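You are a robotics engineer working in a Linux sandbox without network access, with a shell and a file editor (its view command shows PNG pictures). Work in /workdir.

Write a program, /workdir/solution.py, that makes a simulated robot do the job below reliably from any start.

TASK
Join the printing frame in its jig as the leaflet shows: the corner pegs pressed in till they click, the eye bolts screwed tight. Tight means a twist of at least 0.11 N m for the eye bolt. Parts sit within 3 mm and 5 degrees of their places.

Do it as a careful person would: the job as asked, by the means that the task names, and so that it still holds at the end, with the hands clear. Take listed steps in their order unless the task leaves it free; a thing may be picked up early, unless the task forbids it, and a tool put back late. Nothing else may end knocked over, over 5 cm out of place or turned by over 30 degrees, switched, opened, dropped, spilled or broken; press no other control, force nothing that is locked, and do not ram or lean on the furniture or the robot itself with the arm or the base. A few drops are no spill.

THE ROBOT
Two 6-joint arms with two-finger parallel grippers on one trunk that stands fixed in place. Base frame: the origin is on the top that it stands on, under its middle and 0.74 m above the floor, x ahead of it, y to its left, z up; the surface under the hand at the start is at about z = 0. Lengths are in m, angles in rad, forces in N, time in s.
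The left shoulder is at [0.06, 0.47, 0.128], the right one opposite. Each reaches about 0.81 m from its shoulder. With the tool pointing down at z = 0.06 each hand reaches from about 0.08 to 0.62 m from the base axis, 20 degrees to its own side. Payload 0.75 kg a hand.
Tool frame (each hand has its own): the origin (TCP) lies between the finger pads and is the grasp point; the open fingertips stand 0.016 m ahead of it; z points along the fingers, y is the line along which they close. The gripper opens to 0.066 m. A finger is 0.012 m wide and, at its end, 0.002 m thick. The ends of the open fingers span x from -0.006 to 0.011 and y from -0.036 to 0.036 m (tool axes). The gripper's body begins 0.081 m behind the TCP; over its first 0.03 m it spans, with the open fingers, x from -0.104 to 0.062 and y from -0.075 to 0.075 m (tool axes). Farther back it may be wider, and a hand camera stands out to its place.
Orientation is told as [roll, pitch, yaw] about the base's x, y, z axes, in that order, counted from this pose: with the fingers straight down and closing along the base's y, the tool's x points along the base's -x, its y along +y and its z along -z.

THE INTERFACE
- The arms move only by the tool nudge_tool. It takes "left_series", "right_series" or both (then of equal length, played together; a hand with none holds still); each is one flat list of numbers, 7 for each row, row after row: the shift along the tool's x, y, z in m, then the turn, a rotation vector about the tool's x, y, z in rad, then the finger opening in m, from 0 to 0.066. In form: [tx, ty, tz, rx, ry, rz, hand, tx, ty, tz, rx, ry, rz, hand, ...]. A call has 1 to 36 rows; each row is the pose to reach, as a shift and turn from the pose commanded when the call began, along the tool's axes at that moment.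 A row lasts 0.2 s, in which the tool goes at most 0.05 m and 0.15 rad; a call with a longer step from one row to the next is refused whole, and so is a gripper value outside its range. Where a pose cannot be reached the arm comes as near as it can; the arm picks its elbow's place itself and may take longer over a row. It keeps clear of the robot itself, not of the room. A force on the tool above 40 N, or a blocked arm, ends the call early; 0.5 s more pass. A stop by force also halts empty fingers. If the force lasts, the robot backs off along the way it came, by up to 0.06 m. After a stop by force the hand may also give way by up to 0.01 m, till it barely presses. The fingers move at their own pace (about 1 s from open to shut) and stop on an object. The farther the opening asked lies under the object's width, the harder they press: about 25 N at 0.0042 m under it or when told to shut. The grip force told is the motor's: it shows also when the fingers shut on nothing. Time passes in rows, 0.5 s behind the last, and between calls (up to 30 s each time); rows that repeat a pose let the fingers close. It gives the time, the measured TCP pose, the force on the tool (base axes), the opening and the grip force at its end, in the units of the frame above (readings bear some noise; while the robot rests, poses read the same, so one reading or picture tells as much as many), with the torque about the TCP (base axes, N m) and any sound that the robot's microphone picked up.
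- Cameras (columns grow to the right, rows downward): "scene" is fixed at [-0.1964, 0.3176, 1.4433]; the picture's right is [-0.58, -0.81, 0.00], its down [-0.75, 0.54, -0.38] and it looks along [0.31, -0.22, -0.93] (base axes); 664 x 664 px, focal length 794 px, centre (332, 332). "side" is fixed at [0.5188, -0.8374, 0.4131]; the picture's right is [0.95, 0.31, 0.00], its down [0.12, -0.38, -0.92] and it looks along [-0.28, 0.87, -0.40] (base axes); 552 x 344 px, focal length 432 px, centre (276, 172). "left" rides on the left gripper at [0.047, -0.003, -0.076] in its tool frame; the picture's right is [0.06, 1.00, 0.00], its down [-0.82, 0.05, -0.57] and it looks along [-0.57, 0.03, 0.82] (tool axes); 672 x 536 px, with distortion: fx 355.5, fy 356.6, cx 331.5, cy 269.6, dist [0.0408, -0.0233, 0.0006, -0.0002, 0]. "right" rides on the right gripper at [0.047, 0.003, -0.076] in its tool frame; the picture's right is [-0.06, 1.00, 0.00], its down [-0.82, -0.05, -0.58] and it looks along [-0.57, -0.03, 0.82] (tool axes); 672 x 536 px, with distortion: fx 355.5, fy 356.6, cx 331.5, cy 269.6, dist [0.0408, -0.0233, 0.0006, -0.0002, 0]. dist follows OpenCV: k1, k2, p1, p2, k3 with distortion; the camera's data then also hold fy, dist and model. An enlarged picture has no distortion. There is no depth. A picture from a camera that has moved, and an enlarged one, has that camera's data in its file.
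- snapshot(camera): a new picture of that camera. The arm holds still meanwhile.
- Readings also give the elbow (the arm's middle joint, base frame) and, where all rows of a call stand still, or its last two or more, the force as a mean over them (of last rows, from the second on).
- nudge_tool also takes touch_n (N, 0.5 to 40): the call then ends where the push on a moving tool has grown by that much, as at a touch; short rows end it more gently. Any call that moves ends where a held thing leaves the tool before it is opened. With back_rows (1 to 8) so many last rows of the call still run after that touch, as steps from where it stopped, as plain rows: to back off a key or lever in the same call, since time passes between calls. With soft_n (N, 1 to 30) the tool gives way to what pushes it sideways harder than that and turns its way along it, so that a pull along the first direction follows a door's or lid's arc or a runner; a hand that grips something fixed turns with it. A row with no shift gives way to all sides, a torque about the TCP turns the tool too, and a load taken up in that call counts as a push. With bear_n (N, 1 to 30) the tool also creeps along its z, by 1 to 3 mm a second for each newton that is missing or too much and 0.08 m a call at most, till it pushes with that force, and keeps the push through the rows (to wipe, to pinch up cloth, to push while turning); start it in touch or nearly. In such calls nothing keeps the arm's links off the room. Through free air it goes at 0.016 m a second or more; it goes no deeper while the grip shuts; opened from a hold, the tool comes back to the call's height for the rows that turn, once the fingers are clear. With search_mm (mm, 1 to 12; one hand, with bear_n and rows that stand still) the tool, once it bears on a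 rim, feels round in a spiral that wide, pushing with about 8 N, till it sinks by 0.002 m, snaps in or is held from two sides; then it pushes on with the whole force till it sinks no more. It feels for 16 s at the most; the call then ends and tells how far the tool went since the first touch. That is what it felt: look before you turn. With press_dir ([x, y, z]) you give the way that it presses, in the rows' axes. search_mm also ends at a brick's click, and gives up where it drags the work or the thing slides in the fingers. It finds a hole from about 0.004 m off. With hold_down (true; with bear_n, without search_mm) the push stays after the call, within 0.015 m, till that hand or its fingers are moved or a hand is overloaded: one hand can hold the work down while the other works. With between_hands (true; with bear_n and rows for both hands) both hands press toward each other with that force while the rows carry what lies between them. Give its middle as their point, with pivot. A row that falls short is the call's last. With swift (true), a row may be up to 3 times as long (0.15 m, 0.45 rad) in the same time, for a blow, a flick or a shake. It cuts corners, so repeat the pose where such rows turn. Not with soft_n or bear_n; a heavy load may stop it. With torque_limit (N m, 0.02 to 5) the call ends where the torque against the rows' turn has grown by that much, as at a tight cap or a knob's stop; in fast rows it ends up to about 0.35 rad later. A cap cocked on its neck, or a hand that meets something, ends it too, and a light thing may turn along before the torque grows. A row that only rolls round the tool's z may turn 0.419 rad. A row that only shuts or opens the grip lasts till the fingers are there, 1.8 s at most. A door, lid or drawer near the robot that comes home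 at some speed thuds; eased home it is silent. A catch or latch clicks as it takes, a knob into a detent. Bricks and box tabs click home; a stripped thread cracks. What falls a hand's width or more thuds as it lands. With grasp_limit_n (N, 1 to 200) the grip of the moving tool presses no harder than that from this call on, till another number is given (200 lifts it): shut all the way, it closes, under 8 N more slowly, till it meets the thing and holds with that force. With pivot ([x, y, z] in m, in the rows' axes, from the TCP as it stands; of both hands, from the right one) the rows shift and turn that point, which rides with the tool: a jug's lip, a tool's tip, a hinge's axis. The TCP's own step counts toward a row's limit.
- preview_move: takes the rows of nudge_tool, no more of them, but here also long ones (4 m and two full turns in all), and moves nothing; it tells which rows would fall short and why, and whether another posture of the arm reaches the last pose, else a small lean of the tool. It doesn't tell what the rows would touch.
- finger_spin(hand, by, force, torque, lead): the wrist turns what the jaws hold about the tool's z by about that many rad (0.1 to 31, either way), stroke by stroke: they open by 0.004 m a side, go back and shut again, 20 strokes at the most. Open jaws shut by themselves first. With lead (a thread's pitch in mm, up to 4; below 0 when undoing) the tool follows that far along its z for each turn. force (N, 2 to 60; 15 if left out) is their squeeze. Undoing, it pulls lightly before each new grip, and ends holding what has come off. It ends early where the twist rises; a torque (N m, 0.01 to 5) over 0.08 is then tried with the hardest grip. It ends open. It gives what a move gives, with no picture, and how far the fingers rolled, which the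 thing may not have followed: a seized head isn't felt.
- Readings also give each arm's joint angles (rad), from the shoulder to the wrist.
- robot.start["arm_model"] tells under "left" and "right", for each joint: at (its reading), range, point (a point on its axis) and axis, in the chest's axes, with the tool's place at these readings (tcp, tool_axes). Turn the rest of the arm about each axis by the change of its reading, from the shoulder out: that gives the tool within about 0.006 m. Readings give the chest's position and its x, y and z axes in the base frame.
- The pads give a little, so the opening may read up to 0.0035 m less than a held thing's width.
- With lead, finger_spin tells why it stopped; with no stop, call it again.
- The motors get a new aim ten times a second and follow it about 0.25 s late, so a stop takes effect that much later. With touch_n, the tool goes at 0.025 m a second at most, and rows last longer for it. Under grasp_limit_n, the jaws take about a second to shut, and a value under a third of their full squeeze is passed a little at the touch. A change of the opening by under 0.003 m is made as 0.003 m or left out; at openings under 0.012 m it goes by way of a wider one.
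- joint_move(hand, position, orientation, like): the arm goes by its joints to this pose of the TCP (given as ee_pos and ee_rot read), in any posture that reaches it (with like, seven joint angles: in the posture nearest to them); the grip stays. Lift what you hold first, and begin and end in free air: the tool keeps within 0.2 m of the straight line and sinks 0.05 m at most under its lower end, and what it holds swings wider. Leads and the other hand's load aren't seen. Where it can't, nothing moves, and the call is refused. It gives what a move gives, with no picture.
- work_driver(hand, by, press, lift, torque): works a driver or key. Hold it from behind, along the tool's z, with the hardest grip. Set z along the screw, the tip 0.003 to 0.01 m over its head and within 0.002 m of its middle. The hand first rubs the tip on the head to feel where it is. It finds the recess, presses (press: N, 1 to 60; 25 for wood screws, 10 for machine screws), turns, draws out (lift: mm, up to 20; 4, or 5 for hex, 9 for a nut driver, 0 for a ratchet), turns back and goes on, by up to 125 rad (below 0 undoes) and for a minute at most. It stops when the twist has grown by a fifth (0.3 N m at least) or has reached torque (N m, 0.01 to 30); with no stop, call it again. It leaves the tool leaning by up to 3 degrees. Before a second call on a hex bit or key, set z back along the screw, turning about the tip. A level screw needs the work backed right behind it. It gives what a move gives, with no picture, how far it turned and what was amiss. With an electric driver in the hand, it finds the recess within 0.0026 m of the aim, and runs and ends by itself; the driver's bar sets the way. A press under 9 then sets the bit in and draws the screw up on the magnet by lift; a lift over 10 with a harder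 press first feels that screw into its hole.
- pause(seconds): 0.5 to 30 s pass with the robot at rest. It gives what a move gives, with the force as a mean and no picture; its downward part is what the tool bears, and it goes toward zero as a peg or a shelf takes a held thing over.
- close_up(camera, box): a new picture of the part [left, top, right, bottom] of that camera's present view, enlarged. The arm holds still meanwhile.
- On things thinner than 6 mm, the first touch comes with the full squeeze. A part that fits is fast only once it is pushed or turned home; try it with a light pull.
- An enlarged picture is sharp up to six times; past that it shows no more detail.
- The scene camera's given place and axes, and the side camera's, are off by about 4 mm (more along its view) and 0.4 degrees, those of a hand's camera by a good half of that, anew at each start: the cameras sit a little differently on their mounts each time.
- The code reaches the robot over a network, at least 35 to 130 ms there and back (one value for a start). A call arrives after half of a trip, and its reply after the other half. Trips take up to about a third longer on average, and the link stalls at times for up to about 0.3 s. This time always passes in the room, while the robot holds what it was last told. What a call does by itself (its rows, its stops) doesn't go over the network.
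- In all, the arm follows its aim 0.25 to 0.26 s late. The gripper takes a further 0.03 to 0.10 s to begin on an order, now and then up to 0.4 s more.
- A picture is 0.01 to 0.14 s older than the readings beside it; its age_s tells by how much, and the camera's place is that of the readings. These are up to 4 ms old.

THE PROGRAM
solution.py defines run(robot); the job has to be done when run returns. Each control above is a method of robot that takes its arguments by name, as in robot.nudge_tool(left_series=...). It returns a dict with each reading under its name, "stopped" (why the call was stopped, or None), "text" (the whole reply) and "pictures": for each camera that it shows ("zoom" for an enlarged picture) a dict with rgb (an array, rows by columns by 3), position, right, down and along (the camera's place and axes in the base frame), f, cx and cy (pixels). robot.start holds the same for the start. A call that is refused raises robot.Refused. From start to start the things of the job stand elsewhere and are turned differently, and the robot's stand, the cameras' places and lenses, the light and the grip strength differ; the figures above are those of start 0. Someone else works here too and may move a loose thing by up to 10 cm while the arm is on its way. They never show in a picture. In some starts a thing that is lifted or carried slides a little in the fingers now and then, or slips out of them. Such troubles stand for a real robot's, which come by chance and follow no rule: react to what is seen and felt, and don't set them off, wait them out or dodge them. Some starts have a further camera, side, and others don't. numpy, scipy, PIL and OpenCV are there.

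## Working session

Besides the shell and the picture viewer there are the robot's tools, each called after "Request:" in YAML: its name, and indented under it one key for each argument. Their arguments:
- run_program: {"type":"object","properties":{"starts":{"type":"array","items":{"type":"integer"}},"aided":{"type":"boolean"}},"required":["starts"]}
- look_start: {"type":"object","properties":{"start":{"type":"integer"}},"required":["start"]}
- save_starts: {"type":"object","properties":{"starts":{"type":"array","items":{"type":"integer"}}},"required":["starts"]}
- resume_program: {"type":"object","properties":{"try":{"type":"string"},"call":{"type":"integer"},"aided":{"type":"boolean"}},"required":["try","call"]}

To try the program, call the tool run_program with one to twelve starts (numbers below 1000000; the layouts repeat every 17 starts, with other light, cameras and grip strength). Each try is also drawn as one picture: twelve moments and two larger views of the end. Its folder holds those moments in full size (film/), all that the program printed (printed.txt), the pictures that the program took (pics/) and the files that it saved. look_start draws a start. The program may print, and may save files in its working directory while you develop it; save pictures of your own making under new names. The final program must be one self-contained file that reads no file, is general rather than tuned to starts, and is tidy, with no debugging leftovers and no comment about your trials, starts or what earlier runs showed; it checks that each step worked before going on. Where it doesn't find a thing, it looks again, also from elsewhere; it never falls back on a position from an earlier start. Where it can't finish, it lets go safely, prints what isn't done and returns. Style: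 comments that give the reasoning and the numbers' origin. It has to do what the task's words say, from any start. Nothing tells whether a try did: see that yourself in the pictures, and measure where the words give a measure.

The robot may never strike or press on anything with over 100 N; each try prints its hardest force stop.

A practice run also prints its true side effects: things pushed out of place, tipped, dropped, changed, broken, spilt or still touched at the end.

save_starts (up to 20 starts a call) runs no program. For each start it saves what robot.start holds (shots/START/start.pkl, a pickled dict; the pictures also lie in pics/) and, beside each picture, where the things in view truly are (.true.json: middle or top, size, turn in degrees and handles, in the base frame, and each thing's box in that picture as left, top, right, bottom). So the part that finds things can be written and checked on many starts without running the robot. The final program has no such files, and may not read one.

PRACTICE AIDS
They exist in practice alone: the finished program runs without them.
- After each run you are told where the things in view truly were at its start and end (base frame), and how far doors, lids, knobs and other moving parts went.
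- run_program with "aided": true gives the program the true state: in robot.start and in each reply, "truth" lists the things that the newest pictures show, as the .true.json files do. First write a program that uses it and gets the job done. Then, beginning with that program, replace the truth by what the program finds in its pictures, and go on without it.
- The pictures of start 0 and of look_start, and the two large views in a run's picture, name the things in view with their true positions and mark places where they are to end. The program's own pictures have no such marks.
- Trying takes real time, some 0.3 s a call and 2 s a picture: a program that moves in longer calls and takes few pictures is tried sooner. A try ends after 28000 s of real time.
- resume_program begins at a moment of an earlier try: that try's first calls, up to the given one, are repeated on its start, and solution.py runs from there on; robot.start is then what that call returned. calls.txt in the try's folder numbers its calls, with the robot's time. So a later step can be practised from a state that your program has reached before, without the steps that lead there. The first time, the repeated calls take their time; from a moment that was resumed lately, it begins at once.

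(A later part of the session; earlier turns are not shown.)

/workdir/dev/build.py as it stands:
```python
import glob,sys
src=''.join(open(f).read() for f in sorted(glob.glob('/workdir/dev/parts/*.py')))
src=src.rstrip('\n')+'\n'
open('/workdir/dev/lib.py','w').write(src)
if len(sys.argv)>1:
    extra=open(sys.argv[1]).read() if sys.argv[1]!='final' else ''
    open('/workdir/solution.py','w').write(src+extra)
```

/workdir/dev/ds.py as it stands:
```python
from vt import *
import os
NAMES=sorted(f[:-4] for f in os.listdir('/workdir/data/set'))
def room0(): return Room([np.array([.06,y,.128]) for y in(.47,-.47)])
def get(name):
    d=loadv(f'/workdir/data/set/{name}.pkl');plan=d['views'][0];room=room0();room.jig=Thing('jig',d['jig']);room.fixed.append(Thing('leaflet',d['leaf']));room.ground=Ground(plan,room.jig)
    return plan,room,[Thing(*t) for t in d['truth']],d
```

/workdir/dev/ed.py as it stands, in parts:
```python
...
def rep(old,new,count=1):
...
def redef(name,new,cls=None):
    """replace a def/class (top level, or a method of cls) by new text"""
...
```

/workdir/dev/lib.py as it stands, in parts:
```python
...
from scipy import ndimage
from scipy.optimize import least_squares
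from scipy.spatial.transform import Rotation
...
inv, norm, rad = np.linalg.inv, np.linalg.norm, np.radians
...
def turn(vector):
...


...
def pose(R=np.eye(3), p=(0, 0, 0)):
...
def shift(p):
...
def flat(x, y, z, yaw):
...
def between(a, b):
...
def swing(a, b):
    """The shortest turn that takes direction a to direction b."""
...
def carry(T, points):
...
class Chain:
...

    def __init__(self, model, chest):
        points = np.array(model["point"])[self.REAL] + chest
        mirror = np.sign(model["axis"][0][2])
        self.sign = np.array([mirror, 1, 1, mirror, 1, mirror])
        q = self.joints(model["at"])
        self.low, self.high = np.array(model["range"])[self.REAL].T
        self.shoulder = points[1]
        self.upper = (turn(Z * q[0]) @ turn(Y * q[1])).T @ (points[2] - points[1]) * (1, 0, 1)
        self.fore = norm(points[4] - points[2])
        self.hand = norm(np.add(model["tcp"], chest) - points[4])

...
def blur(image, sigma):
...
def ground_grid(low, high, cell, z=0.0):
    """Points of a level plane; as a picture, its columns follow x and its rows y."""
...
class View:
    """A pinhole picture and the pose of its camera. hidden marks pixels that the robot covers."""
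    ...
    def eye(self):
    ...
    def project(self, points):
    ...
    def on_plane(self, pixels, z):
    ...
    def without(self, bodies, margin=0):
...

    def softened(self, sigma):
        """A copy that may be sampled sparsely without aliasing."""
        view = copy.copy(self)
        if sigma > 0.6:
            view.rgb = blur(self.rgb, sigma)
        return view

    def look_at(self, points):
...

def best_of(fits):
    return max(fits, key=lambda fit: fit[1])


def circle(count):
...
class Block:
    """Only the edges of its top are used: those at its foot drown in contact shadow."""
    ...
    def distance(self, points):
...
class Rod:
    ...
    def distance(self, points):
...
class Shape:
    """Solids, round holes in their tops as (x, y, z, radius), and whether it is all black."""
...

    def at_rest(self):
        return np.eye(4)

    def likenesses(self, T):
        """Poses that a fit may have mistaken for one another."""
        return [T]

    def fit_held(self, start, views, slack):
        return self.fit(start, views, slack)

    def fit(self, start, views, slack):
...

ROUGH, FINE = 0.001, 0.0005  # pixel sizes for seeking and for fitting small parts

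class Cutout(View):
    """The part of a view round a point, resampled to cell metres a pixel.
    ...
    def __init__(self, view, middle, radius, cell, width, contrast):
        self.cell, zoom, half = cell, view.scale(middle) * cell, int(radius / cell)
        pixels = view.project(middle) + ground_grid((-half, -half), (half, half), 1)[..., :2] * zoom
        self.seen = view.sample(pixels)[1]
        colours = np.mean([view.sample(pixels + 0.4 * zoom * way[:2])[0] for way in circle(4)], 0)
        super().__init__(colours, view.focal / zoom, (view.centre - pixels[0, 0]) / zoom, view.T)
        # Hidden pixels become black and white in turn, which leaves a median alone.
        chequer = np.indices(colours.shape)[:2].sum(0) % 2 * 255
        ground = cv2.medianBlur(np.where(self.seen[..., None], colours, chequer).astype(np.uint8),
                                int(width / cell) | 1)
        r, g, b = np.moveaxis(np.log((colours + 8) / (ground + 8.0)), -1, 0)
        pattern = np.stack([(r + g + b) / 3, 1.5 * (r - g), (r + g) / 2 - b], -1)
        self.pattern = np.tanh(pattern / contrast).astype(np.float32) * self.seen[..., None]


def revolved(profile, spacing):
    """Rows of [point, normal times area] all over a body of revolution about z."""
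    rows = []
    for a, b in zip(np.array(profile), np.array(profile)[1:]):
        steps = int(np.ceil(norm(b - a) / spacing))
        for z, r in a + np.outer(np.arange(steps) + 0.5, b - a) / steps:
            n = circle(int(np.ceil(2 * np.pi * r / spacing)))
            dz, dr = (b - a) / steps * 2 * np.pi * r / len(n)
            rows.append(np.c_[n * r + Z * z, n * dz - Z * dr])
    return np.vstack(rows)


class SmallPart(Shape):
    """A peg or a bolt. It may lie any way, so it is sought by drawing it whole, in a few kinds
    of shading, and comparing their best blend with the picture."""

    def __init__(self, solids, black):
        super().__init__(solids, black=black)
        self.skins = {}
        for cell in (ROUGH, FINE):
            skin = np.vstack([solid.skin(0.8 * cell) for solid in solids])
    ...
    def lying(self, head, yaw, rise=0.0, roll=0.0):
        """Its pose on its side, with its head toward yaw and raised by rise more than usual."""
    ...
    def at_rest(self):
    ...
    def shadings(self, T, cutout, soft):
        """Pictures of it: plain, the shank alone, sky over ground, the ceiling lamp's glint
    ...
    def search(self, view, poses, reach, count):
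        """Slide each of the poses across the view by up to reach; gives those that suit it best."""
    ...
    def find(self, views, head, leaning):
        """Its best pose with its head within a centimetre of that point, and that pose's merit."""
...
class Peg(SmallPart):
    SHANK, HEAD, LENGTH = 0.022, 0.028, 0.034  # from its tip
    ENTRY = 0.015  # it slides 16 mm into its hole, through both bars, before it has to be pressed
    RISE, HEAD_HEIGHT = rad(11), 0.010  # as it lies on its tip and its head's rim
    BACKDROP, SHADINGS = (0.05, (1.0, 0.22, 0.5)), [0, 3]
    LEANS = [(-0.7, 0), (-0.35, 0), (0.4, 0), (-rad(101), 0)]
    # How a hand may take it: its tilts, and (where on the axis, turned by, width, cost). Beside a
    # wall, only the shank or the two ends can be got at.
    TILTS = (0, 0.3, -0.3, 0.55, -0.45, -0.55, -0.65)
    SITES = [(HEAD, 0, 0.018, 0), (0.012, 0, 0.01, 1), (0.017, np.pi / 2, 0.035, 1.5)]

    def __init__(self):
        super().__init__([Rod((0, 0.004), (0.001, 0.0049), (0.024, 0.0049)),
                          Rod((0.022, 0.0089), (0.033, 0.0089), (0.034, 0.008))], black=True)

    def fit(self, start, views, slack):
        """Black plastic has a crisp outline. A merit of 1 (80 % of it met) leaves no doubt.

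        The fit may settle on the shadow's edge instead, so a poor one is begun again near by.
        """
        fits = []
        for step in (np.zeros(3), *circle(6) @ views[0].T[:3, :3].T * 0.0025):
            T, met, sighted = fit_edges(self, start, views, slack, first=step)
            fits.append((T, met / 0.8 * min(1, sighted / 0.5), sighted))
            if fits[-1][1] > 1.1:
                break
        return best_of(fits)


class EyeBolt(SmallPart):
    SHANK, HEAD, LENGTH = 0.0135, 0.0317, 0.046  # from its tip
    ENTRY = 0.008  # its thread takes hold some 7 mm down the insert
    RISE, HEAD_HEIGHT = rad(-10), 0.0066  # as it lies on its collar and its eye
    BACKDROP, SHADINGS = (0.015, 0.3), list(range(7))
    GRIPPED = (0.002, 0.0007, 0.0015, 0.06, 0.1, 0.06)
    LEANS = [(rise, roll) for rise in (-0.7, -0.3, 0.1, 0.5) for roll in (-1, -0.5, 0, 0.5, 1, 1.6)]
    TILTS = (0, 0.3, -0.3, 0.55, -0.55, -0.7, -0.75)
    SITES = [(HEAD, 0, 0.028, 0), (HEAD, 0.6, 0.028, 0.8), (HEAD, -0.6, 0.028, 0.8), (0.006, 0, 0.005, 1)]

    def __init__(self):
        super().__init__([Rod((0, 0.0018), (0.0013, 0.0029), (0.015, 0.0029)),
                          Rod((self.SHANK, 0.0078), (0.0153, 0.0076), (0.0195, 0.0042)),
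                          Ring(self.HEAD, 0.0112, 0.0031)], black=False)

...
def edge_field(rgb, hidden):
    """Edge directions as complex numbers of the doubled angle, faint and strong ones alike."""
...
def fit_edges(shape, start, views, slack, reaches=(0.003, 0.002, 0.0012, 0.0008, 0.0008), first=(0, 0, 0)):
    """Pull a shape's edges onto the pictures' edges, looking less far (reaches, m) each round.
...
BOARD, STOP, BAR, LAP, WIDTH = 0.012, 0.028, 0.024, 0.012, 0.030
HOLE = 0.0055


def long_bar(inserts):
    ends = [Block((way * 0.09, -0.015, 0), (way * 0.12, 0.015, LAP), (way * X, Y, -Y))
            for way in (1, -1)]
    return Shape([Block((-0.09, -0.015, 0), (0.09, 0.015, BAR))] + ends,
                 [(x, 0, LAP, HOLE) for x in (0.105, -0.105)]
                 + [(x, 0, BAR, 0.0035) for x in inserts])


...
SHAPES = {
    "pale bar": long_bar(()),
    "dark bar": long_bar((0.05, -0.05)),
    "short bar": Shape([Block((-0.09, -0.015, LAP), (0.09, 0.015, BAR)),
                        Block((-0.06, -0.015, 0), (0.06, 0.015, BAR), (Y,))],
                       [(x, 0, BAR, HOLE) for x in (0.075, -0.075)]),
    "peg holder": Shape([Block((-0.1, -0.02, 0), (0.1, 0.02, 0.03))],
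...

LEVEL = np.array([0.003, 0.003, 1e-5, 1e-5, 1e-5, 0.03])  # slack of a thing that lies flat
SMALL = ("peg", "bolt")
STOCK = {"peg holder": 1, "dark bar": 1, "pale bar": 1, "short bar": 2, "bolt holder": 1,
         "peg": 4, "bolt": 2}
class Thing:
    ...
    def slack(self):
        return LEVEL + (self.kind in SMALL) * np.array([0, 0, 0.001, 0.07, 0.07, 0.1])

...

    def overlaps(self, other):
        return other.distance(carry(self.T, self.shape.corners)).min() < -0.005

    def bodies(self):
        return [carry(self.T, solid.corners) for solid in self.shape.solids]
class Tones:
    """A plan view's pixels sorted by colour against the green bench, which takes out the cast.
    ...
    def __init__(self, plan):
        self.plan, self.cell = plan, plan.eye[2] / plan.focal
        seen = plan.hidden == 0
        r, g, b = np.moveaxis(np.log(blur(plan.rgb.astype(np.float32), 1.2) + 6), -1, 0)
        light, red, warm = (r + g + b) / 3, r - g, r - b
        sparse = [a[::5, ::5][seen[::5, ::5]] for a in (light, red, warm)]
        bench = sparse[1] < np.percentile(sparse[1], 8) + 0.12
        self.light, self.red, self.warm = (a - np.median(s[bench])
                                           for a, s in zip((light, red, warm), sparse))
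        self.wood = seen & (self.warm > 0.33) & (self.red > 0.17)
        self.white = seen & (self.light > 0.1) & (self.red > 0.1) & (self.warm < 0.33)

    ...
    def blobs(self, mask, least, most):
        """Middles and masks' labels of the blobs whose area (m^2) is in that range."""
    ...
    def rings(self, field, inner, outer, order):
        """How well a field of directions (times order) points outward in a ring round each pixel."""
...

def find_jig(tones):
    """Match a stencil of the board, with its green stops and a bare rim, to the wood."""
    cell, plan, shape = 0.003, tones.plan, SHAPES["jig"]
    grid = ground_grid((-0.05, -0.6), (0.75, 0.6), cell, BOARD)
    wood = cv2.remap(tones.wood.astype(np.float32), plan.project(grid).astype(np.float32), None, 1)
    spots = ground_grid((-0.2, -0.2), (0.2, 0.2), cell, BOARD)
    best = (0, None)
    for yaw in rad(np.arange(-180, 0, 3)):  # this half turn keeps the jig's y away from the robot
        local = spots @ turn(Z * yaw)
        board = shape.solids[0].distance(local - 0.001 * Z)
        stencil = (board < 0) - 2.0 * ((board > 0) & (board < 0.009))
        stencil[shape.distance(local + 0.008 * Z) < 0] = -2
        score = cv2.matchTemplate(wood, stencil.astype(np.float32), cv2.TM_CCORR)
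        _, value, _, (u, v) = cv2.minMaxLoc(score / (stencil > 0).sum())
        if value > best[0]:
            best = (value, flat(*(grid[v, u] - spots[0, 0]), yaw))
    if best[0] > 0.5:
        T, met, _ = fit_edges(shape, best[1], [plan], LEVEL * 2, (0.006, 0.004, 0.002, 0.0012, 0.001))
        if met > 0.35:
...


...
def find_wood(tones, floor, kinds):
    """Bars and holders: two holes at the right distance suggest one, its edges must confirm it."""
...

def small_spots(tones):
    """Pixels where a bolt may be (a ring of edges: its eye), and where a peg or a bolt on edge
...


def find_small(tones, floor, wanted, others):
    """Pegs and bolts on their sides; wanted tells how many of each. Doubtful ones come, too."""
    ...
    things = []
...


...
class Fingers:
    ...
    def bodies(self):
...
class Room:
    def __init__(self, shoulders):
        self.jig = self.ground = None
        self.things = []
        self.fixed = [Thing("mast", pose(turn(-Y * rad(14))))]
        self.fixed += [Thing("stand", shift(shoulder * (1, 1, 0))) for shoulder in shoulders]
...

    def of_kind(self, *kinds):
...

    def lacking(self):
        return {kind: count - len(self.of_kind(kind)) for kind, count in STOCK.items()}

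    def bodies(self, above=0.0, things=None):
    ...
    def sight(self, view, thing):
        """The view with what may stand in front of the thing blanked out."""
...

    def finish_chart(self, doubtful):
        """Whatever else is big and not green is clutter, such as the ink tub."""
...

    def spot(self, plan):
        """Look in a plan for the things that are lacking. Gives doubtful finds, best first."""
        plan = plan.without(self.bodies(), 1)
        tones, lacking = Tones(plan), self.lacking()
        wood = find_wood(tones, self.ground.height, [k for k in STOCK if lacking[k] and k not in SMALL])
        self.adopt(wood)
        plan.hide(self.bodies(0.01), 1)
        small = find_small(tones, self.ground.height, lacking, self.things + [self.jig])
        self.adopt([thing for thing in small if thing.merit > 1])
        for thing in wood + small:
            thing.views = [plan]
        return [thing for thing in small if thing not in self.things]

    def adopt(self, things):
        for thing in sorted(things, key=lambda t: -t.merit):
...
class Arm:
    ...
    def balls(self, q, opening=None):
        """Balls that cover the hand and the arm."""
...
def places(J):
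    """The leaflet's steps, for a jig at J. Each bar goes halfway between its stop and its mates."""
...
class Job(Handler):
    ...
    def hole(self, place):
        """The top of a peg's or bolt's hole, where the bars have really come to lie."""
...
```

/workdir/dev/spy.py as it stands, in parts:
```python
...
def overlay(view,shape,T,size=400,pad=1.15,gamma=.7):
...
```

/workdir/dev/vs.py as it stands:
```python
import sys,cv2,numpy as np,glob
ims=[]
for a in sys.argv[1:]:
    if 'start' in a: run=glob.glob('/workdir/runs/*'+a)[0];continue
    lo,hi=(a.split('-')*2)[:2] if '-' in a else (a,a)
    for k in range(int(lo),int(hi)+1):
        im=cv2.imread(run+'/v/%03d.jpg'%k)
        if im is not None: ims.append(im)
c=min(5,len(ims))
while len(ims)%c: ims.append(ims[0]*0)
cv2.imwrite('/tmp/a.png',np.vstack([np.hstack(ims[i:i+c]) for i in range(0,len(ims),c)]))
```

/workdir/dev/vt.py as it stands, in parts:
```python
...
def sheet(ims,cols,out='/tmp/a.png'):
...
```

```bash
cd /workdir/dev; ./sb 033_start0 1 14; ./py vs.py 033_start0 5 033_start3 22 24 27 30
```

```text
 #79 travel left [211. 269. 54.] tilt 0.00
 #82 step l z54.0 [0.3 -1.1 0.9 -3.3 -2.2 0.2] F [1. -2.1 -0.4] M-4 w44.4 
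 examine pale bar [0.1 0. -0. 0. -0. 0.6] merit 1.53 0.62 n 1 v 5
 #85 step l z34.0 [0.5 0.1 0.5 -0.5 4.6 2.5] F [0.2 0.6 1.5] M2 w44.4 
 #86 step l z28.0 [0.3 0.6 -0.4 -4.2 0.3 3.5] F [0.2 0. 0.2] M4 w44.4 
 #87 step l z22.4 [0. 0.3 -0.1 4.7 -0.6 -2.7] F [0.5 0.1 1.1] M0 w44.4 *
 #88 step l z17.2 [-0.2 0.1 -0. -2.3 -1.2 2.3] F [-0.2 -0.4 0.6] M-1 w44.4 *
 #89 step l z12.0 [0.1 -0.4 1.5 -0.3 -0.9 0.2] F [-2.1 1.9 9.8] M-8 w44.0 *
 lower left 1.5
 #90 step l z9.0 [0.3 -1. 4.4 -4.1 -3.5 -6.8] F [-5.5 5.7 23.1] M-11 w42.9 
 #91 step l z9.0 [0.3 -1. 4.3 -7. -3.8 -6.8] F [-6.6 7.1 27.7] M-12 w42.7 
 #92 step l z9.0 [0.5 -1.3 4. -6.8 -5.8 -8.8] F [-7.3 9.9 34.5] M-6 w42.3 
 TEXT#93 stops so far: 1, the hardest at 40 N stopped (left hand): the force on the tool passed its limit at 40 N (the readings are from after the sto
#93 SETBACK the left arm was stopped: stopped (left hand): the force on the tool passed its limit at 40 N (the readings are from after the stop); the 
```

View /tmp/a.png

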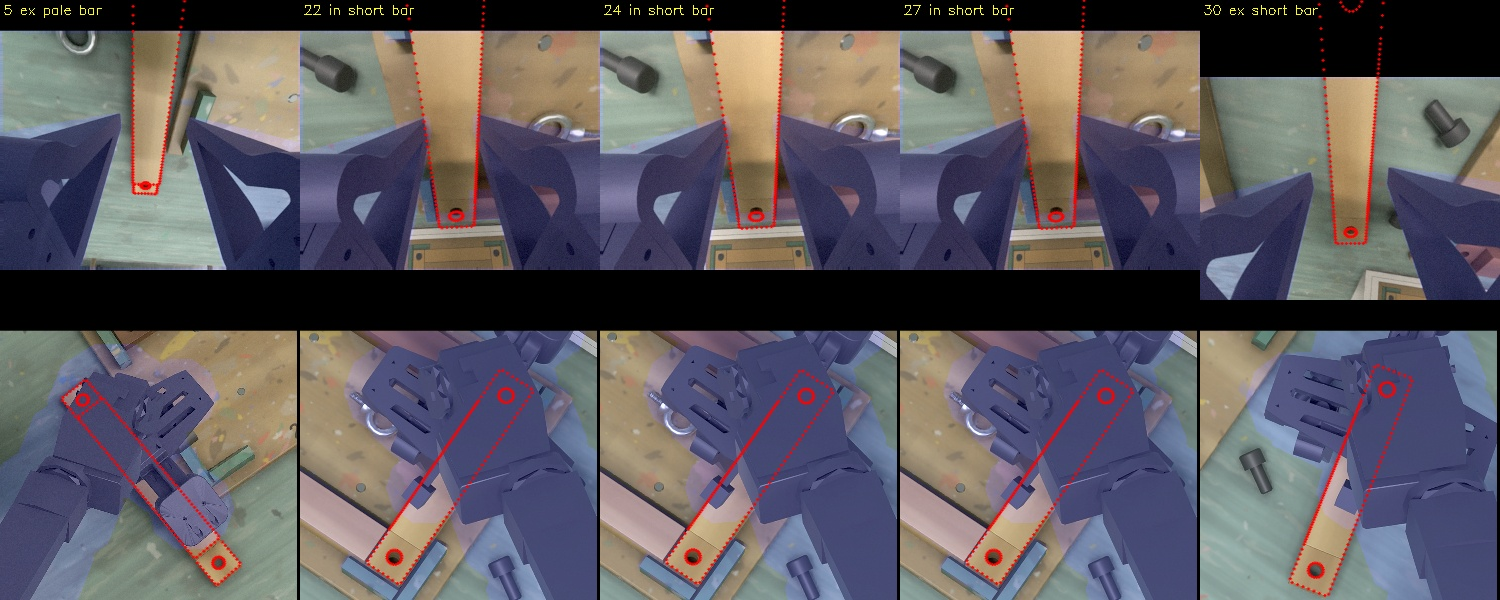

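```bash
cd /workdir/dev; for r in 13 1; do grep SETBACK ../runs/033_start$r/log.txt | cut -c1-100 | head -7; done; ./sb 033_start13 1 9; ./sb 033_start13 2 7;  ./sb 033_start13 3 7; for r in ../runs/03[23]_*; do echo ${r:8} $(grep -c "PRESS" $r/log.txt) $(grep -c "snap" $r/log.txt); done | tr '\n' ';'
```

```text
#343 SETBACK the fingers missed a peg @ take < fetch < set_small < work < run < run < <module> < _ru
#388 SETBACK the fingers missed a peg @ take < fetch < set_small < work < run < run < <module> < _ru
#432 SETBACK the right arm was stopped: stopped (right hand): the force on the tool passed its limit
#693 SETBACK the near right peg stands askew @ confirm < press < work < run < run < <module> < _run_
#138 SETBACK something is in the way beside a peg @ take < clear < lay_bar < work < run < run < <mod
#223 SETBACK a pale bar has slipped from the fingers @ call < step < settle < seat_bar < lay_bar < w
#388 SETBACK a short bar has slipped from the fingers @ call < send < follow < travel < bring < lay_
#430 SETBACK a short bar has slipped from the fingers @ call < send < follow < travel < bring < lay_
#653 SETBACK a peg isn't where it was @ take < fetch < set_small < work < run < run < <module> < _ru
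#681 SETBACK a peg isn't where it was @ take < fetch < set_small < work < run < run < <module> < _ru
#709 SETBACK a peg isn't where it was @ take < fetch < set_small < work < run < run < <module> < _ru
 #336 step r z4.2 [-0.3 0.5 1.5 -1.1 -6.7 4.4] F [-4.3 -3.2 14.3] M-13 w32.5 
 #337 step r z4.2 [-0.3 0.5 1.4 -1.1 -6.7 4.5] F [-6.5 -6.5 19.2] M-4 w32.5 
 #338 step r z4.2 [-0.3 0.5 1.4 -1.1 -6.7 4.5] F [-7.1 -8. 21.2] M-5 w32.5 
 #339 step r z4.2 [-0.3 0.4 1.3 -1.1 -2.7 4.9] F [-6.9 -6.1 21.8] M-3 w32.5 
 #340 step r z4.2 [-0.3 0.4 1.3 -2.6 -2.9 3.7] F [-9.3 -10.3 24.6] M5 w32.5 
 #341 step r z4.2 [-0.3 0.5 1.3 0.1 -4.5 5.6] F [-13.8 -10.8 30.3] M-24 w32.5 
 TEXT#342 stops so far: 1, the hardest at 53 N stopped in row 1 (right hand): the force on the tool passed its limit at 53 N (the readings are from af
 #342 grip 0.0 -> 31.1 0.0 moved [0.8 -0.3 0.3 4.3 -5.3 -2.4]
 #343 grip 32.0 -> 31.1 0.1 moved [-0. -0.1 -0.1 0. 0. 0.]
#343 SETBACK the fingers missed a peg @ take < fetch < set_small
 #383 step r z4.3 [-0. 0.4 1.1 6.7 -0.5 -2.] F [-10.7 -6.2 19.9] M-29 w33.2 
 #384 step r z4.3 [-0.1 0.4 1. -0.8 -1.6 6.6] F [-9.1 -6.8 20.] M-13 w32.9 
 #385 step r z4.3 [-0.1 0.4 1. -0.8 -1.6 6.6] F [-8.4 -6.1 20.9] M-10 w32.9 
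 #386 step r z4.3 [-0.1 0.3 0.9 -2.3 -1.9 5.4] F [-9.1 -7.5 22.3] M-3 w32.9 
 TEXT#387 stops so far: 2, the hardest at 53 N stopped in row 1 (right hand): the force on the tool passed its limit at 42 N (the readings are from af
 #387 grip 0.0 -> 22.8 0.1 moved [0. 2.1 0.4 0.9 -1.8 10.6]
 #388 grip 32.0 -> 31.8 0.1 moved [0.7 -2.7 0.2 1.7 -2.9 -13.3]
#388 SETBACK the fingers missed a peg @ take < fetch < set_small
 #427 step r z6.2 [0.2 -0.1 -0.6 -3.1 2.6 -7.1] F [-0.9 -1.8 5.5] M-10 w32.1 *
 lower left -0.6
 #428 step r z3.2 [0.1 0.4 2.3 -0.3 -3.8 -0.7] F [-6.6 -5.9 18.] M-23 w32.9 
 #429 step r z3.2 [0.1 0.4 2.3 -0.2 -4.8 3.3] F [-10.1 -6.2 24.5] M-31 w33.2 
 #430 step r z3.2 [0.1 0.3 2.3 -0.1 -4.8 1.3] F [-14.4 -10.5 29.7] M-31 w33.2 
 #431 step r z3.2 [0.1 0.7 2.3 3.5 -6.2 1.8] F [-17.8 -12.7 32.7] M-45 w33.9 
 TEXT#432 stops so far: 3, the hardest at 53 N stopped (right hand): the force on the tool passed its limit at 42 N (the readings are from after the s
#432 SETBACK the right arm was stopped: stopped (right hand): the force on the tool passed its limit at 42 N (the readings are from after the stop); t
032_start16 6 4;032_start7 13 4;032_start8 4 4;032_start9 4 4;033_start0 4 4;033_start1 3 3;033_start10 3 3;033_start11 4 4;033_start13 5 4;033_start2 0 0;033_start3 4 4;033_start4 0 0;
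```

```bash
cd /workdir/dev; cat ed.py; cp -r parts ../data/parts_v2; cat > e_tmp.py <<'E'
from ed import *
# ---- shapes
redef('search','''    def search(self, views, poses, reach, count):
        """Slide each of the poses across each view by up to reach; gives those that suit best."""
        head, n, ranked = carry(poses[0], Z * self.HEAD), int(reach / ROUGH), []
        cutouts = [Cutout(view, head, self.HEAD + 0.004 + reach, ROUGH, *self.BACKDROP) for view in views]
        # Pixels for each metre of a shift. The last row keeps the height where one view leaves it open.
        J = np.vstack([(c.project(head + ROUGH * np.eye(3)) - c.project(head)).T for c in cutouts]
                      + [0.05 * Z]) / ROUGH
        solve = np.linalg.pinv(J)
        for T in poses:
            peaks = [cutout.best_shift(self.shadings(T, cutout, 1), n) for cutout in cutouts]
            offsets = np.append([offset for offset, _ in peaks], 0)
            discord = norm(offsets - J @ solve @ offsets)
            ranked.append((sum(score for _, score in peaks) / (1 + (discord / 5) ** 2), shift(solve @ offsets) @ T))
        return [T for _, T in sorted(ranked, key=lambda entry: -entry[0])[:count]]
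''','SmallPart')
rep('''        self.pattern = np.tanh(pattern / contrast).astype(np.float32) * self.seen[..., None]
''','''        self.pattern = np.tanh(pattern / contrast).astype(np.float32) * self.seen[..., None]

    def best_shift(self, layers, reach):
        """The shift in pixels at which a blend of these pictures explains most of the pattern."""
        layers = layers[reach:-reach, reach:-reach]
        table = layers.reshape(-1, layers.shape[2])
        whiten = inv(np.linalg.cholesky(table.T @ table + 2 * np.eye(table.shape[1]))).T
        score = sum(cv2.matchTemplate(channel, layer, cv2.TM_CCORR) ** 2
                    for layer in cv2.split(np.ascontiguousarray(layers @ whiten, np.float32))
                    for channel in cv2.split(self.pattern))
        _, best, _, at = cv2.minMaxLoc(score)
        return np.subtract(at, reach), best
''')
redef('find','''    def find(self, views, head, askew):
        """The best fit with its head within a centimetre of that point."""
        poses = [self.lying(head, yaw, *lean) for yaw in rad(range(0, 360, 15))
                 for lean in (self.LEANS if askew else [(0, 0)])]
        return best_of(self.refit(T, views, self.slack(askew), False)
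                       for T in self.search(views, poses, 0.011, 3 + askew))

    def refit(self, start, views, slack, askew):
        fits = [self.fit(start, views, slack)]
        if askew:
            fits.append(self.find(views, carry(start, Z * self.HEAD), True))
        elif fits[0][1] > 0.5:
            fits.append(self.fit(fits[0][0], views, slack))
        return best_of(fits)

    def slack(self, askew):
        return np.array([0.003, 0.003, 0.001, 0.07, 0.07, 0.15]) * (3 if askew else 1)
''','SmallPart')
rep('''    def fit_held(self, start, views, slack):
        return self.fit(start, views, slack)
''','''    def slack(self, askew):
        return LEVEL + askew * np.array([0, 0, 0.004, 0.15, 0.15, 0])

    def refit(self, start, views, slack, askew):
        """Like fit; but a thing that lies askew may be far off, in ways that one view can't tell."""
        steps = itertools.product((0, 0.007, -0.007), (0, 0.3, -0.3), (0, 0.07, -0.07)) if askew else [(0, 0, 0)]
        return best_of(self.fit(shift(Z * up) @ start @ pose(turn(X * roll + np.cross(start[2, :3], X) * pitch), self.middle)
                                @ shift(-self.middle), views, slack) for up, roll, pitch in steps)

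    def fit_held(self, start, views, slack):
        return self.fit(start, views, slack)
''')
rep('''ROUGH, FINE = 0.001''','''class Bar(Shape):
    """A bar that is dropped may land on any of its four long faces."""

    def __init__(self, blocks, holes):
        super().__init__(blocks, holes)
        # For each quarter turn: the axes in which it then stands level, and its shape in them.
        self.faces = [(np.eye(4), Shape(blocks, holes))]
        for quarter in (1, 2, 3):
            T = self.grounded(turn(X * quarter * np.pi / 2))
            rolled = [Block(*carry(T, block.corners[[0, -1]])) for block in blocks]
            through = [(x, 0, BAR + LAP - z, r) for x, _, z, r in holes[:2] if quarter == 2]
            self.faces.append((inv(T), Shape(rolled, through)))

    def quarter(self, T):
        return int(round(np.arctan2(T[2, 1], T[2, 2]) / (np.pi / 2)))

    def fit(self, start, views, slack):
        axes, shape = self.faces[self.quarter(start)]
        T, merit, sighted = shape.fit(start @ axes, views, slack)
        return T @ inv(axes), merit, sighted


class Mouth:
    """The rim of a dark hole."""
    middle = np.zeros(3)

    def __init__(self, radius):
        n = circle(40)
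        self.rows = np.c_[n * radius, np.cross(Z, n), n, np.ones(len(n))]

    def edges(self, eye):
        return self.rows


ROUGH, FINE = 0.001''')
rep('''    def at_rest(self):
        return np.eye(4)
''','''    def at_rest(self):
        return np.eye(4)

    def grounded(self, R):
        """Its pose when turned by R, with its middle over the origin and its lowest point at 0."""
        T = pose(R) @ shift(-self.middle)
        return shift(-Z * carry(T, self.corners)[:, 2].min()) @ T
''')
rep('''LEVEL = np.array([0.003, 0.003, 1e-5, 1e-5, 1e-5, 0.03])  # slack of a thing that lies flat
''','')
rep('''def best_of(fits):''','''LEVEL = np.array([0.003, 0.003, 1e-5, 1e-5, 1e-5, 0.03])  # the slack of a thing that lies flat


def best_of(fits):''')
rep('''    return Shape([Block((-0.09, -0.015, 0), (0.09, 0.015, BAR))] + ends,
                 [(x, 0, LAP, HOLE) for x in (0.105, -0.105)]
                 + [(x, 0, BAR, 0.0035) for x in inserts])''','''    return Bar([Block((-0.09, -0.015, 0), (0.09, 0.015, BAR))] + ends,
               [(x, 0, LAP, Peg.HOLE) for x in (0.105, -0.105)] + [(x, 0, BAR, EyeBolt.HOLE) for x in inserts])''')
rep('''Shape([Block((-0.09, -0.015, LAP), (0.09, 0.015, BAR)),
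                        Block((-0.06, -0.015, 0), (0.06, 0.015, BAR), (Y,))],
                       [(x, 0, BAR, HOLE) for''','''Bar([Block((-0.09, -0.015, LAP), (0.09, 0.015, BAR)),
                      Block((-0.06, -0.015, 0), (0.06, 0.015, BAR), (Y,))],
                     [(x, 0, BAR, Peg.HOLE) for''')
rep('HOLE = 0.0055\n','')
rep('''    RISE, HEAD_HEIGHT = rad(11)''','''    HOLE = 0.0055  # its hole's radius
    RISE, HEAD_HEIGHT = rad(11)''')
rep('''    RISE, HEAD_HEIGHT = rad(-10)''','''    HOLE = 0.0033
    RISE, HEAD_HEIGHT = rad(-10)''')
rep("LEANS = [(-0.7, 0), (-0.35, 0), (0.4, 0), (-rad(101), 0)]","LEANS = [(rise, 0) for rise in rad((-101, -60, -40, -20, 0, 22, 48, 79))]")
rep("for rise in (-0.7, -0.3, 0.1, 0.5) for roll","for rise in (-1.1, -0.7, -0.3, 0.1, 0.5) for roll")
# ---- finding
redef('__init__','''    def __init__(self, kind, T, merit=1.0, askew=False):
        self.kind, self.T, self.shape = kind, T, SHAPES[kind]
        self.merit = merit  # how well its shape suited the pictures
        self.askew = askew  # whether it may be leaning on something
        self.views = []  # pictures of it since it last moved
        self.mounted = False  # whether it is in its place in the frame
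''','Thing')
rep("        return LEVEL + (self.kind in SMALL) * np.array([0, 0, 0.001, 0.07, 0.07, 0.1])","        return self.shape.slack(self.askew)")
redef('small_spots','''def small_spots(tones, seen):
    """Pixels where a bolt may be (narrow white glints) and where a peg may be (a dark grey spot),
    the likeliest first. Bolts score 0.1 and more, pegs 0.65; few spots of paint come near that."""
    light = np.clip(128 + 60 * tones.light, 0, 255)
    filled = np.where(seen, light, np.indices(seen.shape).sum(0) % 2 * 255).astype(np.uint8)
    narrow, broad = ((light - cv2.medianBlur(filled, tones.pixels(width) | 1)) / 18 for width in (0.012, 0.05))
    grey = seen & (tones.red > 0.03) & (np.abs(tones.warm - 0.08) < 0.22)
    glints = blur(np.clip(np.minimum(narrow, broad + 0.3) - 0.3, 0, 1) * grey, tones.pixels(0.008))
    dark = blur(np.clip(-broad, 0, 1) * grey, tones.pixels(0.006))
    # A bolt's eye, a ring of edges, tells better where its head is.
    eyes = tones.rings(edge_field(tones.plan.rgb, ~seen), 0.0075, 0.015, 2) * (glints > 0.04)
    return {"bolt": tones.peaks(glints + np.maximum(eyes - 0.23, 0), 0.07, 0.03),
            "peg": tones.peaks(dark - glints, 0.42, 0.03)}
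''')
redef('find_small','''def find_small(tones, plan, floor, wanted):
    """Pegs and bolts; wanted tells how many of each. Doubtful ones come, too."""
    spots, found = small_spots(tones, plan.hidden == 0), []
    for askew, kind in itertools.product((False, True), SMALL):
        shape = SHAPES[kind]
        for pixel in spots[kind][:wanted[kind] + 3]:
            sure = [t for t in found if t.merit > 1]
            height = shape.HEAD_HEIGHT + 0.005 * askew
            head = plan.on_plane(pixel, floor(plan.on_plane(pixel, BOARD + height)) + height)
            if sum(t.kind == kind for t in sure) < wanted[kind] and all(t.distance(head) > 0.01 for t in sure):
                found.append(Thing(kind, *shape.find([plan], head, askew)[:2], askew))
    return found
''')
rep('''        self.white = seen''','''        self.green = seen & (np.abs(self.red) < 0.08) & (np.abs(self.warm) < 0.2)
        self.white = seen''')
redef('overlaps','''    def overlaps(self, other):
        return (norm(self.middle - other.middle) < 0.012
                or (other.distance(carry(self.T, self.shape.balls[:, :3])) < 0.002).mean() > 0.3)
''','Thing')
redef('find_jig','''def match_stencil(plan, field, z, stencil):
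    """The level pose at which stencil(points), at height z, best covers a field over the plan's
    pixels, and the share of it that is then met."""
    cell, best = 0.003, (None, -np.inf)
    grid, spots = ground_grid((-0.2, -0.9), (0.9, 0.9), cell, z), ground_grid((-0.2, -0.2), (0.2, 0.2), cell, z)
    field = cv2.remap(blur(field.astype(np.float32), 2), plan.project(grid).astype(np.float32), None, cv2.INTER_LINEAR)
    for yaw in rad(np.arange(-180, 0, 2)):  # this half turn keeps a thing's y away from the robot
        weights = stencil(spots @ turn(Z * yaw)).astype(np.float32)
        _, value, _, (u, v) = cv2.minMaxLoc(cv2.matchTemplate(field, weights, cv2.TM_CCORR))
        best = best_of([best, (flat(*(grid[v, u] - spots[0, 0]), yaw), value / (weights > 0).sum())])
    return best


def find_jig(tones):
    """Match a stencil of the board, with its green stops and a bare rim, to the wood."""
    shape = SHAPES["jig"]

    def stencil(points):
        board = shape.solids[0].distance(points - 0.001 * Z)
        return np.where((board < 0) & (shape.distance(points + 0.008 * Z) > 0), 1, -2 * (board < 0.009))

    T, share = match_stencil(tones.plan, tones.wood, BOARD, stencil)
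    T, met, _ = fit_edges(shape, T, [tones.plan], LEVEL * 2, (0.006, 0.004, 0.002, 0.0012, 0.001))
    if share > 0.5 and met > 0.35:
        return Thing("jig", T)
''')
redef('finish_chart','''    def finish_chart(self):
        """Whatever else is big is clutter, such as the ink tub."""
        plan = self.ground.plan
        tones, self.ground.plan = Tones(plan), plan.without(self.bodies(), 4)
        # The walls aren't mapped, so the arms stay over the ground that the job's things cover.
        corners = np.vstack(self.bodies(things=self.things + [self.jig]))[:, :2]
        fixed = np.vstack(self.bodies())[:, :2]
        self.low = np.minimum(corners.min(0) - 0.12, fixed.min(0))
        self.high = np.maximum(corners.max(0) + (0.03, 0.12), fixed.max(0) - 0.01)
        for pixel in tones.blobs(self.foreign(tones) & (tones.wood | tones.white), 0.0005, 0.03)[0]:
            spot = plan.on_plane(pixel, 0.07) * (1, 1, 0)
            if spot[0] > 0.3:
                self.fixed.append(Thing("clutter", shift(spot)))

    def foreign(self, tones):
        """Pixels on and near what is neither bench nor known, and is wider than any part (4 cm)."""
        known = tones.plan.covered(self.bodies() + self.jig.bodies(), 8)
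        core = ndimage.distance_transform_edt(~tones.green & ~known) > tones.pixels(0.023)
        return ndimage.distance_transform_edt(~core) < tones.pixels(0.028)

    def relief(self, points):
        """The height of what lies under or over each of the points, small parts aside."""
        levels = np.arange(0.001, 0.062, 0.002)
        columns = np.multiply(points, (1, 1, 0))[..., None, :] + np.outer(levels, Z)
        inside = np.any([t.distance(columns) < 0 for t in self.things + [self.jig] if t.kind not in SMALL], 0)
        return (inside * (levels + 0.001)).max(-1)

    def settled(self, shape, T):
        """The level pose T of a bar, let down and tipped till its middle is as low as it can get."""
        grid = ground_grid((-1, -1), (1.01, 1.01), 0.1, -1).reshape(-1, 3) * (0.95, 0.85, 1)
        points = carry(T, np.vstack([block.middle + grid * block.half for block in shape.solids]))
        levers = np.c_[np.ones(len(points)), (points - T[:3, 3])[:, :2]]
        up, a, b = linprog(X, -levers, points[:, 2] - self.relief(points), bounds=(-0.7, 0.7)).x
        return pose(swing(Z, (-a, -b, 1)) @ T[:3, :3], T[:3, 3] + Z * up)

    def find_fallen(self, tones, kind):
        """A bar that lies askew or on its side: a strip of wood that nothing known accounts for."""
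        plan, shape = tones.plan, SHAPES[kind]
        board = plan.covered(self.jig.bodies()[:1], 3) & (plan.hidden == 0)
        # On the jig's board, which is wood as well, it shows as a change since the first plan.
        pixels = ground_grid((0, 0), plan.hidden.shape[::-1], 1)[..., :2]
        before, mapped = self.ground.plan.look_at(plan.on_plane(pixels, BOARD))
        change = blur(np.log((plan.rgb + 8.0) / (before + 8)), 2)
        change = norm(change - np.median(change[mapped & (plan.hidden == 0)], 0), axis=-1)
        field = np.where(tones.wood & ~(board & mapped & (change < 0.25)), 1, -1)
        field *= plan.without(self.bodies(), 2).hidden == 0
        T, share = match_stencil(plan, field, 0.02, lambda p: (np.abs(p) < (shape.corners.max(), 0.014, 1)).all(-1))
        fits = []
        for (axes, face), odds in zip(shape.faces, (1, 0.9, 0.8, 0.9) if share > 0.25 else ()):
            for along, aside in itertools.product(np.arange(-3, 4) * 0.005, np.arange(-2, 3) * 0.004):
                start = T @ shift((along, aside, 0))
                pixel = plan.project(start[:3, 3] + 0.02 * Z)
                for _ in range(2):  # it has to stay where it is seen, however high it lies
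                    middle = carry(self.settled(face, start), face.middle)
                    start = shift(plan.on_plane(pixel, middle[2]) - middle) @ start
                found, merit, _ = face.fit(self.settled(face, start), [plan], shape.slack(True))
                fits.append((found @ inv(axes), merit * odds))
        return [Thing(kind, *fit, True) for fit in fits if fit[1] > 0.85]
''','Room')
redef('spot','''    def spot(self, plan):
        """Look in a plan for the things that are lacking."""
        tones, known = Tones(plan.without(self.bodies(things=self.fixed), 1)), list(self.things)
        self.adopt(find_wood(tones, self.ground.height, [kind for kind in self.lacking() if kind not in SMALL]))
        for kind in self.lacking().elements():
            if kind.endswith("bar"):
                self.adopt(self.find_fallen(tones, kind))
        if any(kind in SMALL for kind in self.lacking()):
            bare = tones.plan.without(self.bodies(things=self.of_kind(*SMALL)), 2)
            bare.hidden |= self.foreign(tones)
            self.adopt(find_small(tones, bare, self.relief, self.lacking()))
        for thing in self.things[len(known):]:
            thing.views = [self.sight(plan, thing)]
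''','Room')
redef('adopt','''    def adopt(self, finds):
        """Take the best finds for the lacking things. One counts for less where a closer look
        has shown nothing before."""
        def worth(thing):
            return thing.merit - 0.2 * sum(t.kind == thing.kind and t.overlaps(thing) for t in self.refuted)

        for thing in sorted(finds, key=worth, reverse=True):
            if self.lacking()[thing.kind] and worth(thing) > 0.55 and not any(map(thing.overlaps, self.things)):
                self.things.append(thing)
''','Room')
redef('lacking','''    def lacking(self):
        return collections.Counter(STOCK) - collections.Counter(thing.kind for thing in self.things)
''','Room')
rep('''        self.things = []
        self.fixed''','''        self.things, self.refuted = [], []
        self.tried = []  # poses at which a hand has gripped, or tried to
        self.fixed''')
rep('''    def softened(self''','''    def covered(self, bodies, margin):
        """A mask of what the bodies cover."""
        return View(self.rgb, self.focal, self.centre, self.T).without(bodies, margin).hidden > 0

    def softened(self''')
rep('import least_squares','import linprog')
E
./py e_tmp.py; grep -n least_squares parts/*; ./py build.py x_job.py
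cat > t_set.py <<'E'
from ds import *
from multiprocessing import Pool
cv2.setNumThreads(1)
def one(n):
    plan,room,truth,d=get(n);t0=time.process_time()
    if d['first']!=n:
        p0,r0,tr0,_=get(d['first']);r0.things=tr0;room.ground.plan=p0.without(r0.bodies(),4)
        P=list(places(room.jig.T))
        room.things=[t for t in truth if 'holder' in t.kind or any(p.kind==t.kind and norm((p.T[:3,3]-t.middle)[:2])<.004 for p in P)]
    old=list(room.things);room.spot(plan)
    if d['first']==n: room.finish_chart()
    out='%s %.0fs %s'%(n,time.process_time()-t0,''.join('clutter%s'%t.middle[:2] for t in room.fixed[4:]));ims=[]
    for t in room.things[len(old):]:
        o=min((o for o in truth if o.kind==t.kind),key=lambda o:norm(o.middle-t.middle));e=norm(o.middle-t.middle)*1e3;ax=2*(t.kind in SMALL);a=between(t.T[:3,ax],o.T[:3,ax]);a=a if ax else min(a,np.pi-a)
        if e>3 or t.merit<1 or t.askew or a>.25: out+=' | %s%s m%.2f e%.0f a%.2f'%(t.kind,'*'*t.askew,t.merit,e,a);ims.append(cv2.putText(overlay(plan,t.shape,t.T,200,1.3),n,(3,12),0,.4,(255,255,0)))
    for o in truth:
        if all(t.kind!=o.kind or norm(o.middle-t.middle)>.015 for t in room.things): out+=' | MISSED %s %s'%(o.kind,o.middle.round(3));ims.append(cv2.putText(overlay(plan,o.shape,o.T,200,1.3),n+' missed',(3,12),0,.4,(255,255,0)))
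    return out,ims
with Pool(2) as p:
    I=[]
    for r,ims in p.imap(one,[n for n in NAMES if any(n.startswith(a) for a in sys.argv[1:])]): print(r);I+=ims
if I: sheet(I[:28],7)
E
time ./py t_set.py K0 K10 K11 K13 K14 033_1_06 033_3_05 033_3_09 033_10 033_2 033_4_03
```

```text
import glob,re
def rep(old,new,count=1):
    hits=[f for f in glob.glob('/workdir/dev/parts/*.py') if old in open(f).read()]
    assert len(hits)==1,(hits,old[:80])
    s=open(hits[0]).read();assert count==0 or s.count(old)==count,(s.count(old),old[:80])
    open(hits[0],'w').write(s.replace(old,new))
def redef(name,new,cls=None):
    """replace a def/class (top level, or a method of cls) by new text"""
    for f in glob.glob('/workdir/dev/parts/*.py'):
        s=open(f).read();start=0
        if cls:
            m=re.search(r'^class %s\b'%cls,s,re.M)
            if not m: continue
            start=m.start()
        ind='    ' if cls else ''
        m=re.compile(r'^(%s@\w+\n)?%s(def|class) %s\b'%(ind,ind,name),re.M).search(s,start)
        if not m: continue
        e=re.compile(r'\n+(?=^ {0,%d}[^ \n])|\n*\Z'%len(ind),re.M).search(s,m.end())
        new=new.strip('\n')
        open(f,'w').write(s[:m.start()]+new+s[e.start():] if new else s[:m.start()]+s[e.end():]);return
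    raise KeyError(name)
033_10_01 37s clutter[ 0.59 -0.56] | peg m1.19 e1 a1.56 | peg m1.09 e1 a2.23 | peg* m1.03 e1 a1.43 | bolt* m0.95 e5 a0.13 | peg m0.92 e1 a2.22
033_1_06 7s  | peg m0.59 e17 a0.14 | MISSED peg [ 0.22 -0.16  0.01]
033_2_01 35s  | peg m1.20 e0 a2.22 | bolt* m1.15 e56 a1.33 | peg m1.14 e1 a1.54 | peg m1.13 e1 a1.55 | peg m0.88 e0 a2.22 | MISSED bolt [0.31 0.1  0.01]
033_3_05 27s  | bolt m1.51 e1 a2.78 | bolt* m1.19 e215 a1.96 | MISSED bolt [0.28 0.16 0.01]
033_3_09 38s  | bolt* m1.26 e226 a1.36 | bolt* m0.90 e6 a0.74 | MISSED bolt [0.28 0.16 0.01]
033_4_03 13s  | peg m1.16 e0 a2.22 | bolt m1.02 e2 a0.68 | peg m0.98 e1 a1.52 | peg m0.93 e0 a0.88 | peg* m0.58 e79 a1.15 | MISSED peg [ 0.22 -0.48  0.01]
K00 58s clutter[ 0.61 -0.52] | peg m1.23 e0 a1.54 | peg m1.22 e0 a2.27 | bolt* m0.97 e635 a0.91 | peg m0.56 e367 a1.83 | MISSED peg [ 0.39 -0.28  0.01] | MISSED bolt [0.31 0.52 0.01]
K01 12s  | peg m1.23 e1 a2.77 | peg m1.15 e1 a2.20 | peg m1.07 e0 a0.86 | MISSED peg [ 0.21 -0.11  0.01]
K02 35s  | peg m1.24 e0 a2.22 | bolt* m1.15 e56 a1.34 | peg m1.15 e1 a1.54 | peg m1.11 e1 a1.55 | peg m0.91 e0 a2.22 | MISSED bolt [0.31 0.1  0.01]
K03 28s  | peg m1.22 e0 a2.21 | peg m1.20 e0 a1.52 | peg m1.16 e0 a2.19 | bolt* m1.16 e215 a1.96 | peg m1.13 e1 a1.56 | MISSED bolt [0.28 0.16 0.01]
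K04 25s clutter[ 0.67 -0.71] | peg m1.15 e0 a2.21 | bolt* m1.05 e2 a0.04 | peg m0.95 e0 a0.88 | peg* m0.95 e5 a1.54 | MISSED peg [ 0.22 -0.48  0.01]
K05 35s  | peg m1.25 e1 a2.21 | peg m1.24 e0 a0.85 | peg m1.16 e1 a1.52 | bolt* m1.09 e106 a1.50 | peg* m0.74 e16 a1.64 | MISSED peg [ 0.13 -0.19  0.01] | MISSED bolt [0.21 0.18 0.01]
K06 37s clutter[ 0.68 -0.61]clutter[ 0.62 -0.71]clutter[ 0.31 -0.74] | dark bar* m1.64 e2 a0.00 | peg m1.25 e0 a0.85 | peg m1.24 e0 a2.18 | peg m1.24 e1 a1.53 | peg m1.22 e1 a1.54
K07 7s  | peg m1.25 e0 a1.53 | peg m1.22 e1 a1.54 | peg m1.22 e1 a2.23 | peg m1.17 e1 a2.22
K08 14s clutter[ 0.5  -0.72]clutter[ 0.67 -0.62] | peg m1.24 e0 a1.52 | peg m1.21 e0 a2.20 | peg m1.17 e1 a2.20 | peg* m0.81 e278 a1.51 | MISSED peg [ 0.41 -0.39  0.01]
K09 7s  | peg m1.25 e0 a1.52 | peg m1.25 e1 a1.53 | peg m1.25 e1 a2.21 | peg m1.19 e1 a2.19
K10 32s clutter[ 0.59 -0.56] | peg m1.25 e1 a1.54 | peg m1.04 e0 a1.55 | peg m1.02 e1 a2.22 | bolt* m0.92 e3 a0.11 | peg m0.90 e1 a2.23
K11 7s  | peg m1.25 e2 a0.85 | peg m1.24 e1 a1.54 | peg m1.24 e2 a1.54 | peg m1.24 e1 a2.19
K13 7s clutter[ 0.61 -0.56]clutter[ 0.5  -0.62] | peg m1.21 e1 a0.86 | peg m1.18 e1 a1.54 | peg m1.18 e1 a1.55 | peg m1.13 e1 a0.86
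K14 7s clutter[ 0.64 -0.69] | peg m1.25 e0 a2.19 | peg m1.22 e1 a2.20 | peg m1.21 e7 a1.22 | peg m1.17 e1 a1.53
real	3m59.569s
user	7m38.647s
sys	0m8.507s
```

```bash
cd /workdir/dev; sed -i 's/ or a>.25:/:/' t_set.py; time ./py t_set.py K00 K01 K02 K03 K04 K05 K08 K14 033_1_06 033_3_09 033_10 > /dev/null
```

```text
real	2m31.811s
user	4m42.429s
sys	0m4.840s
```

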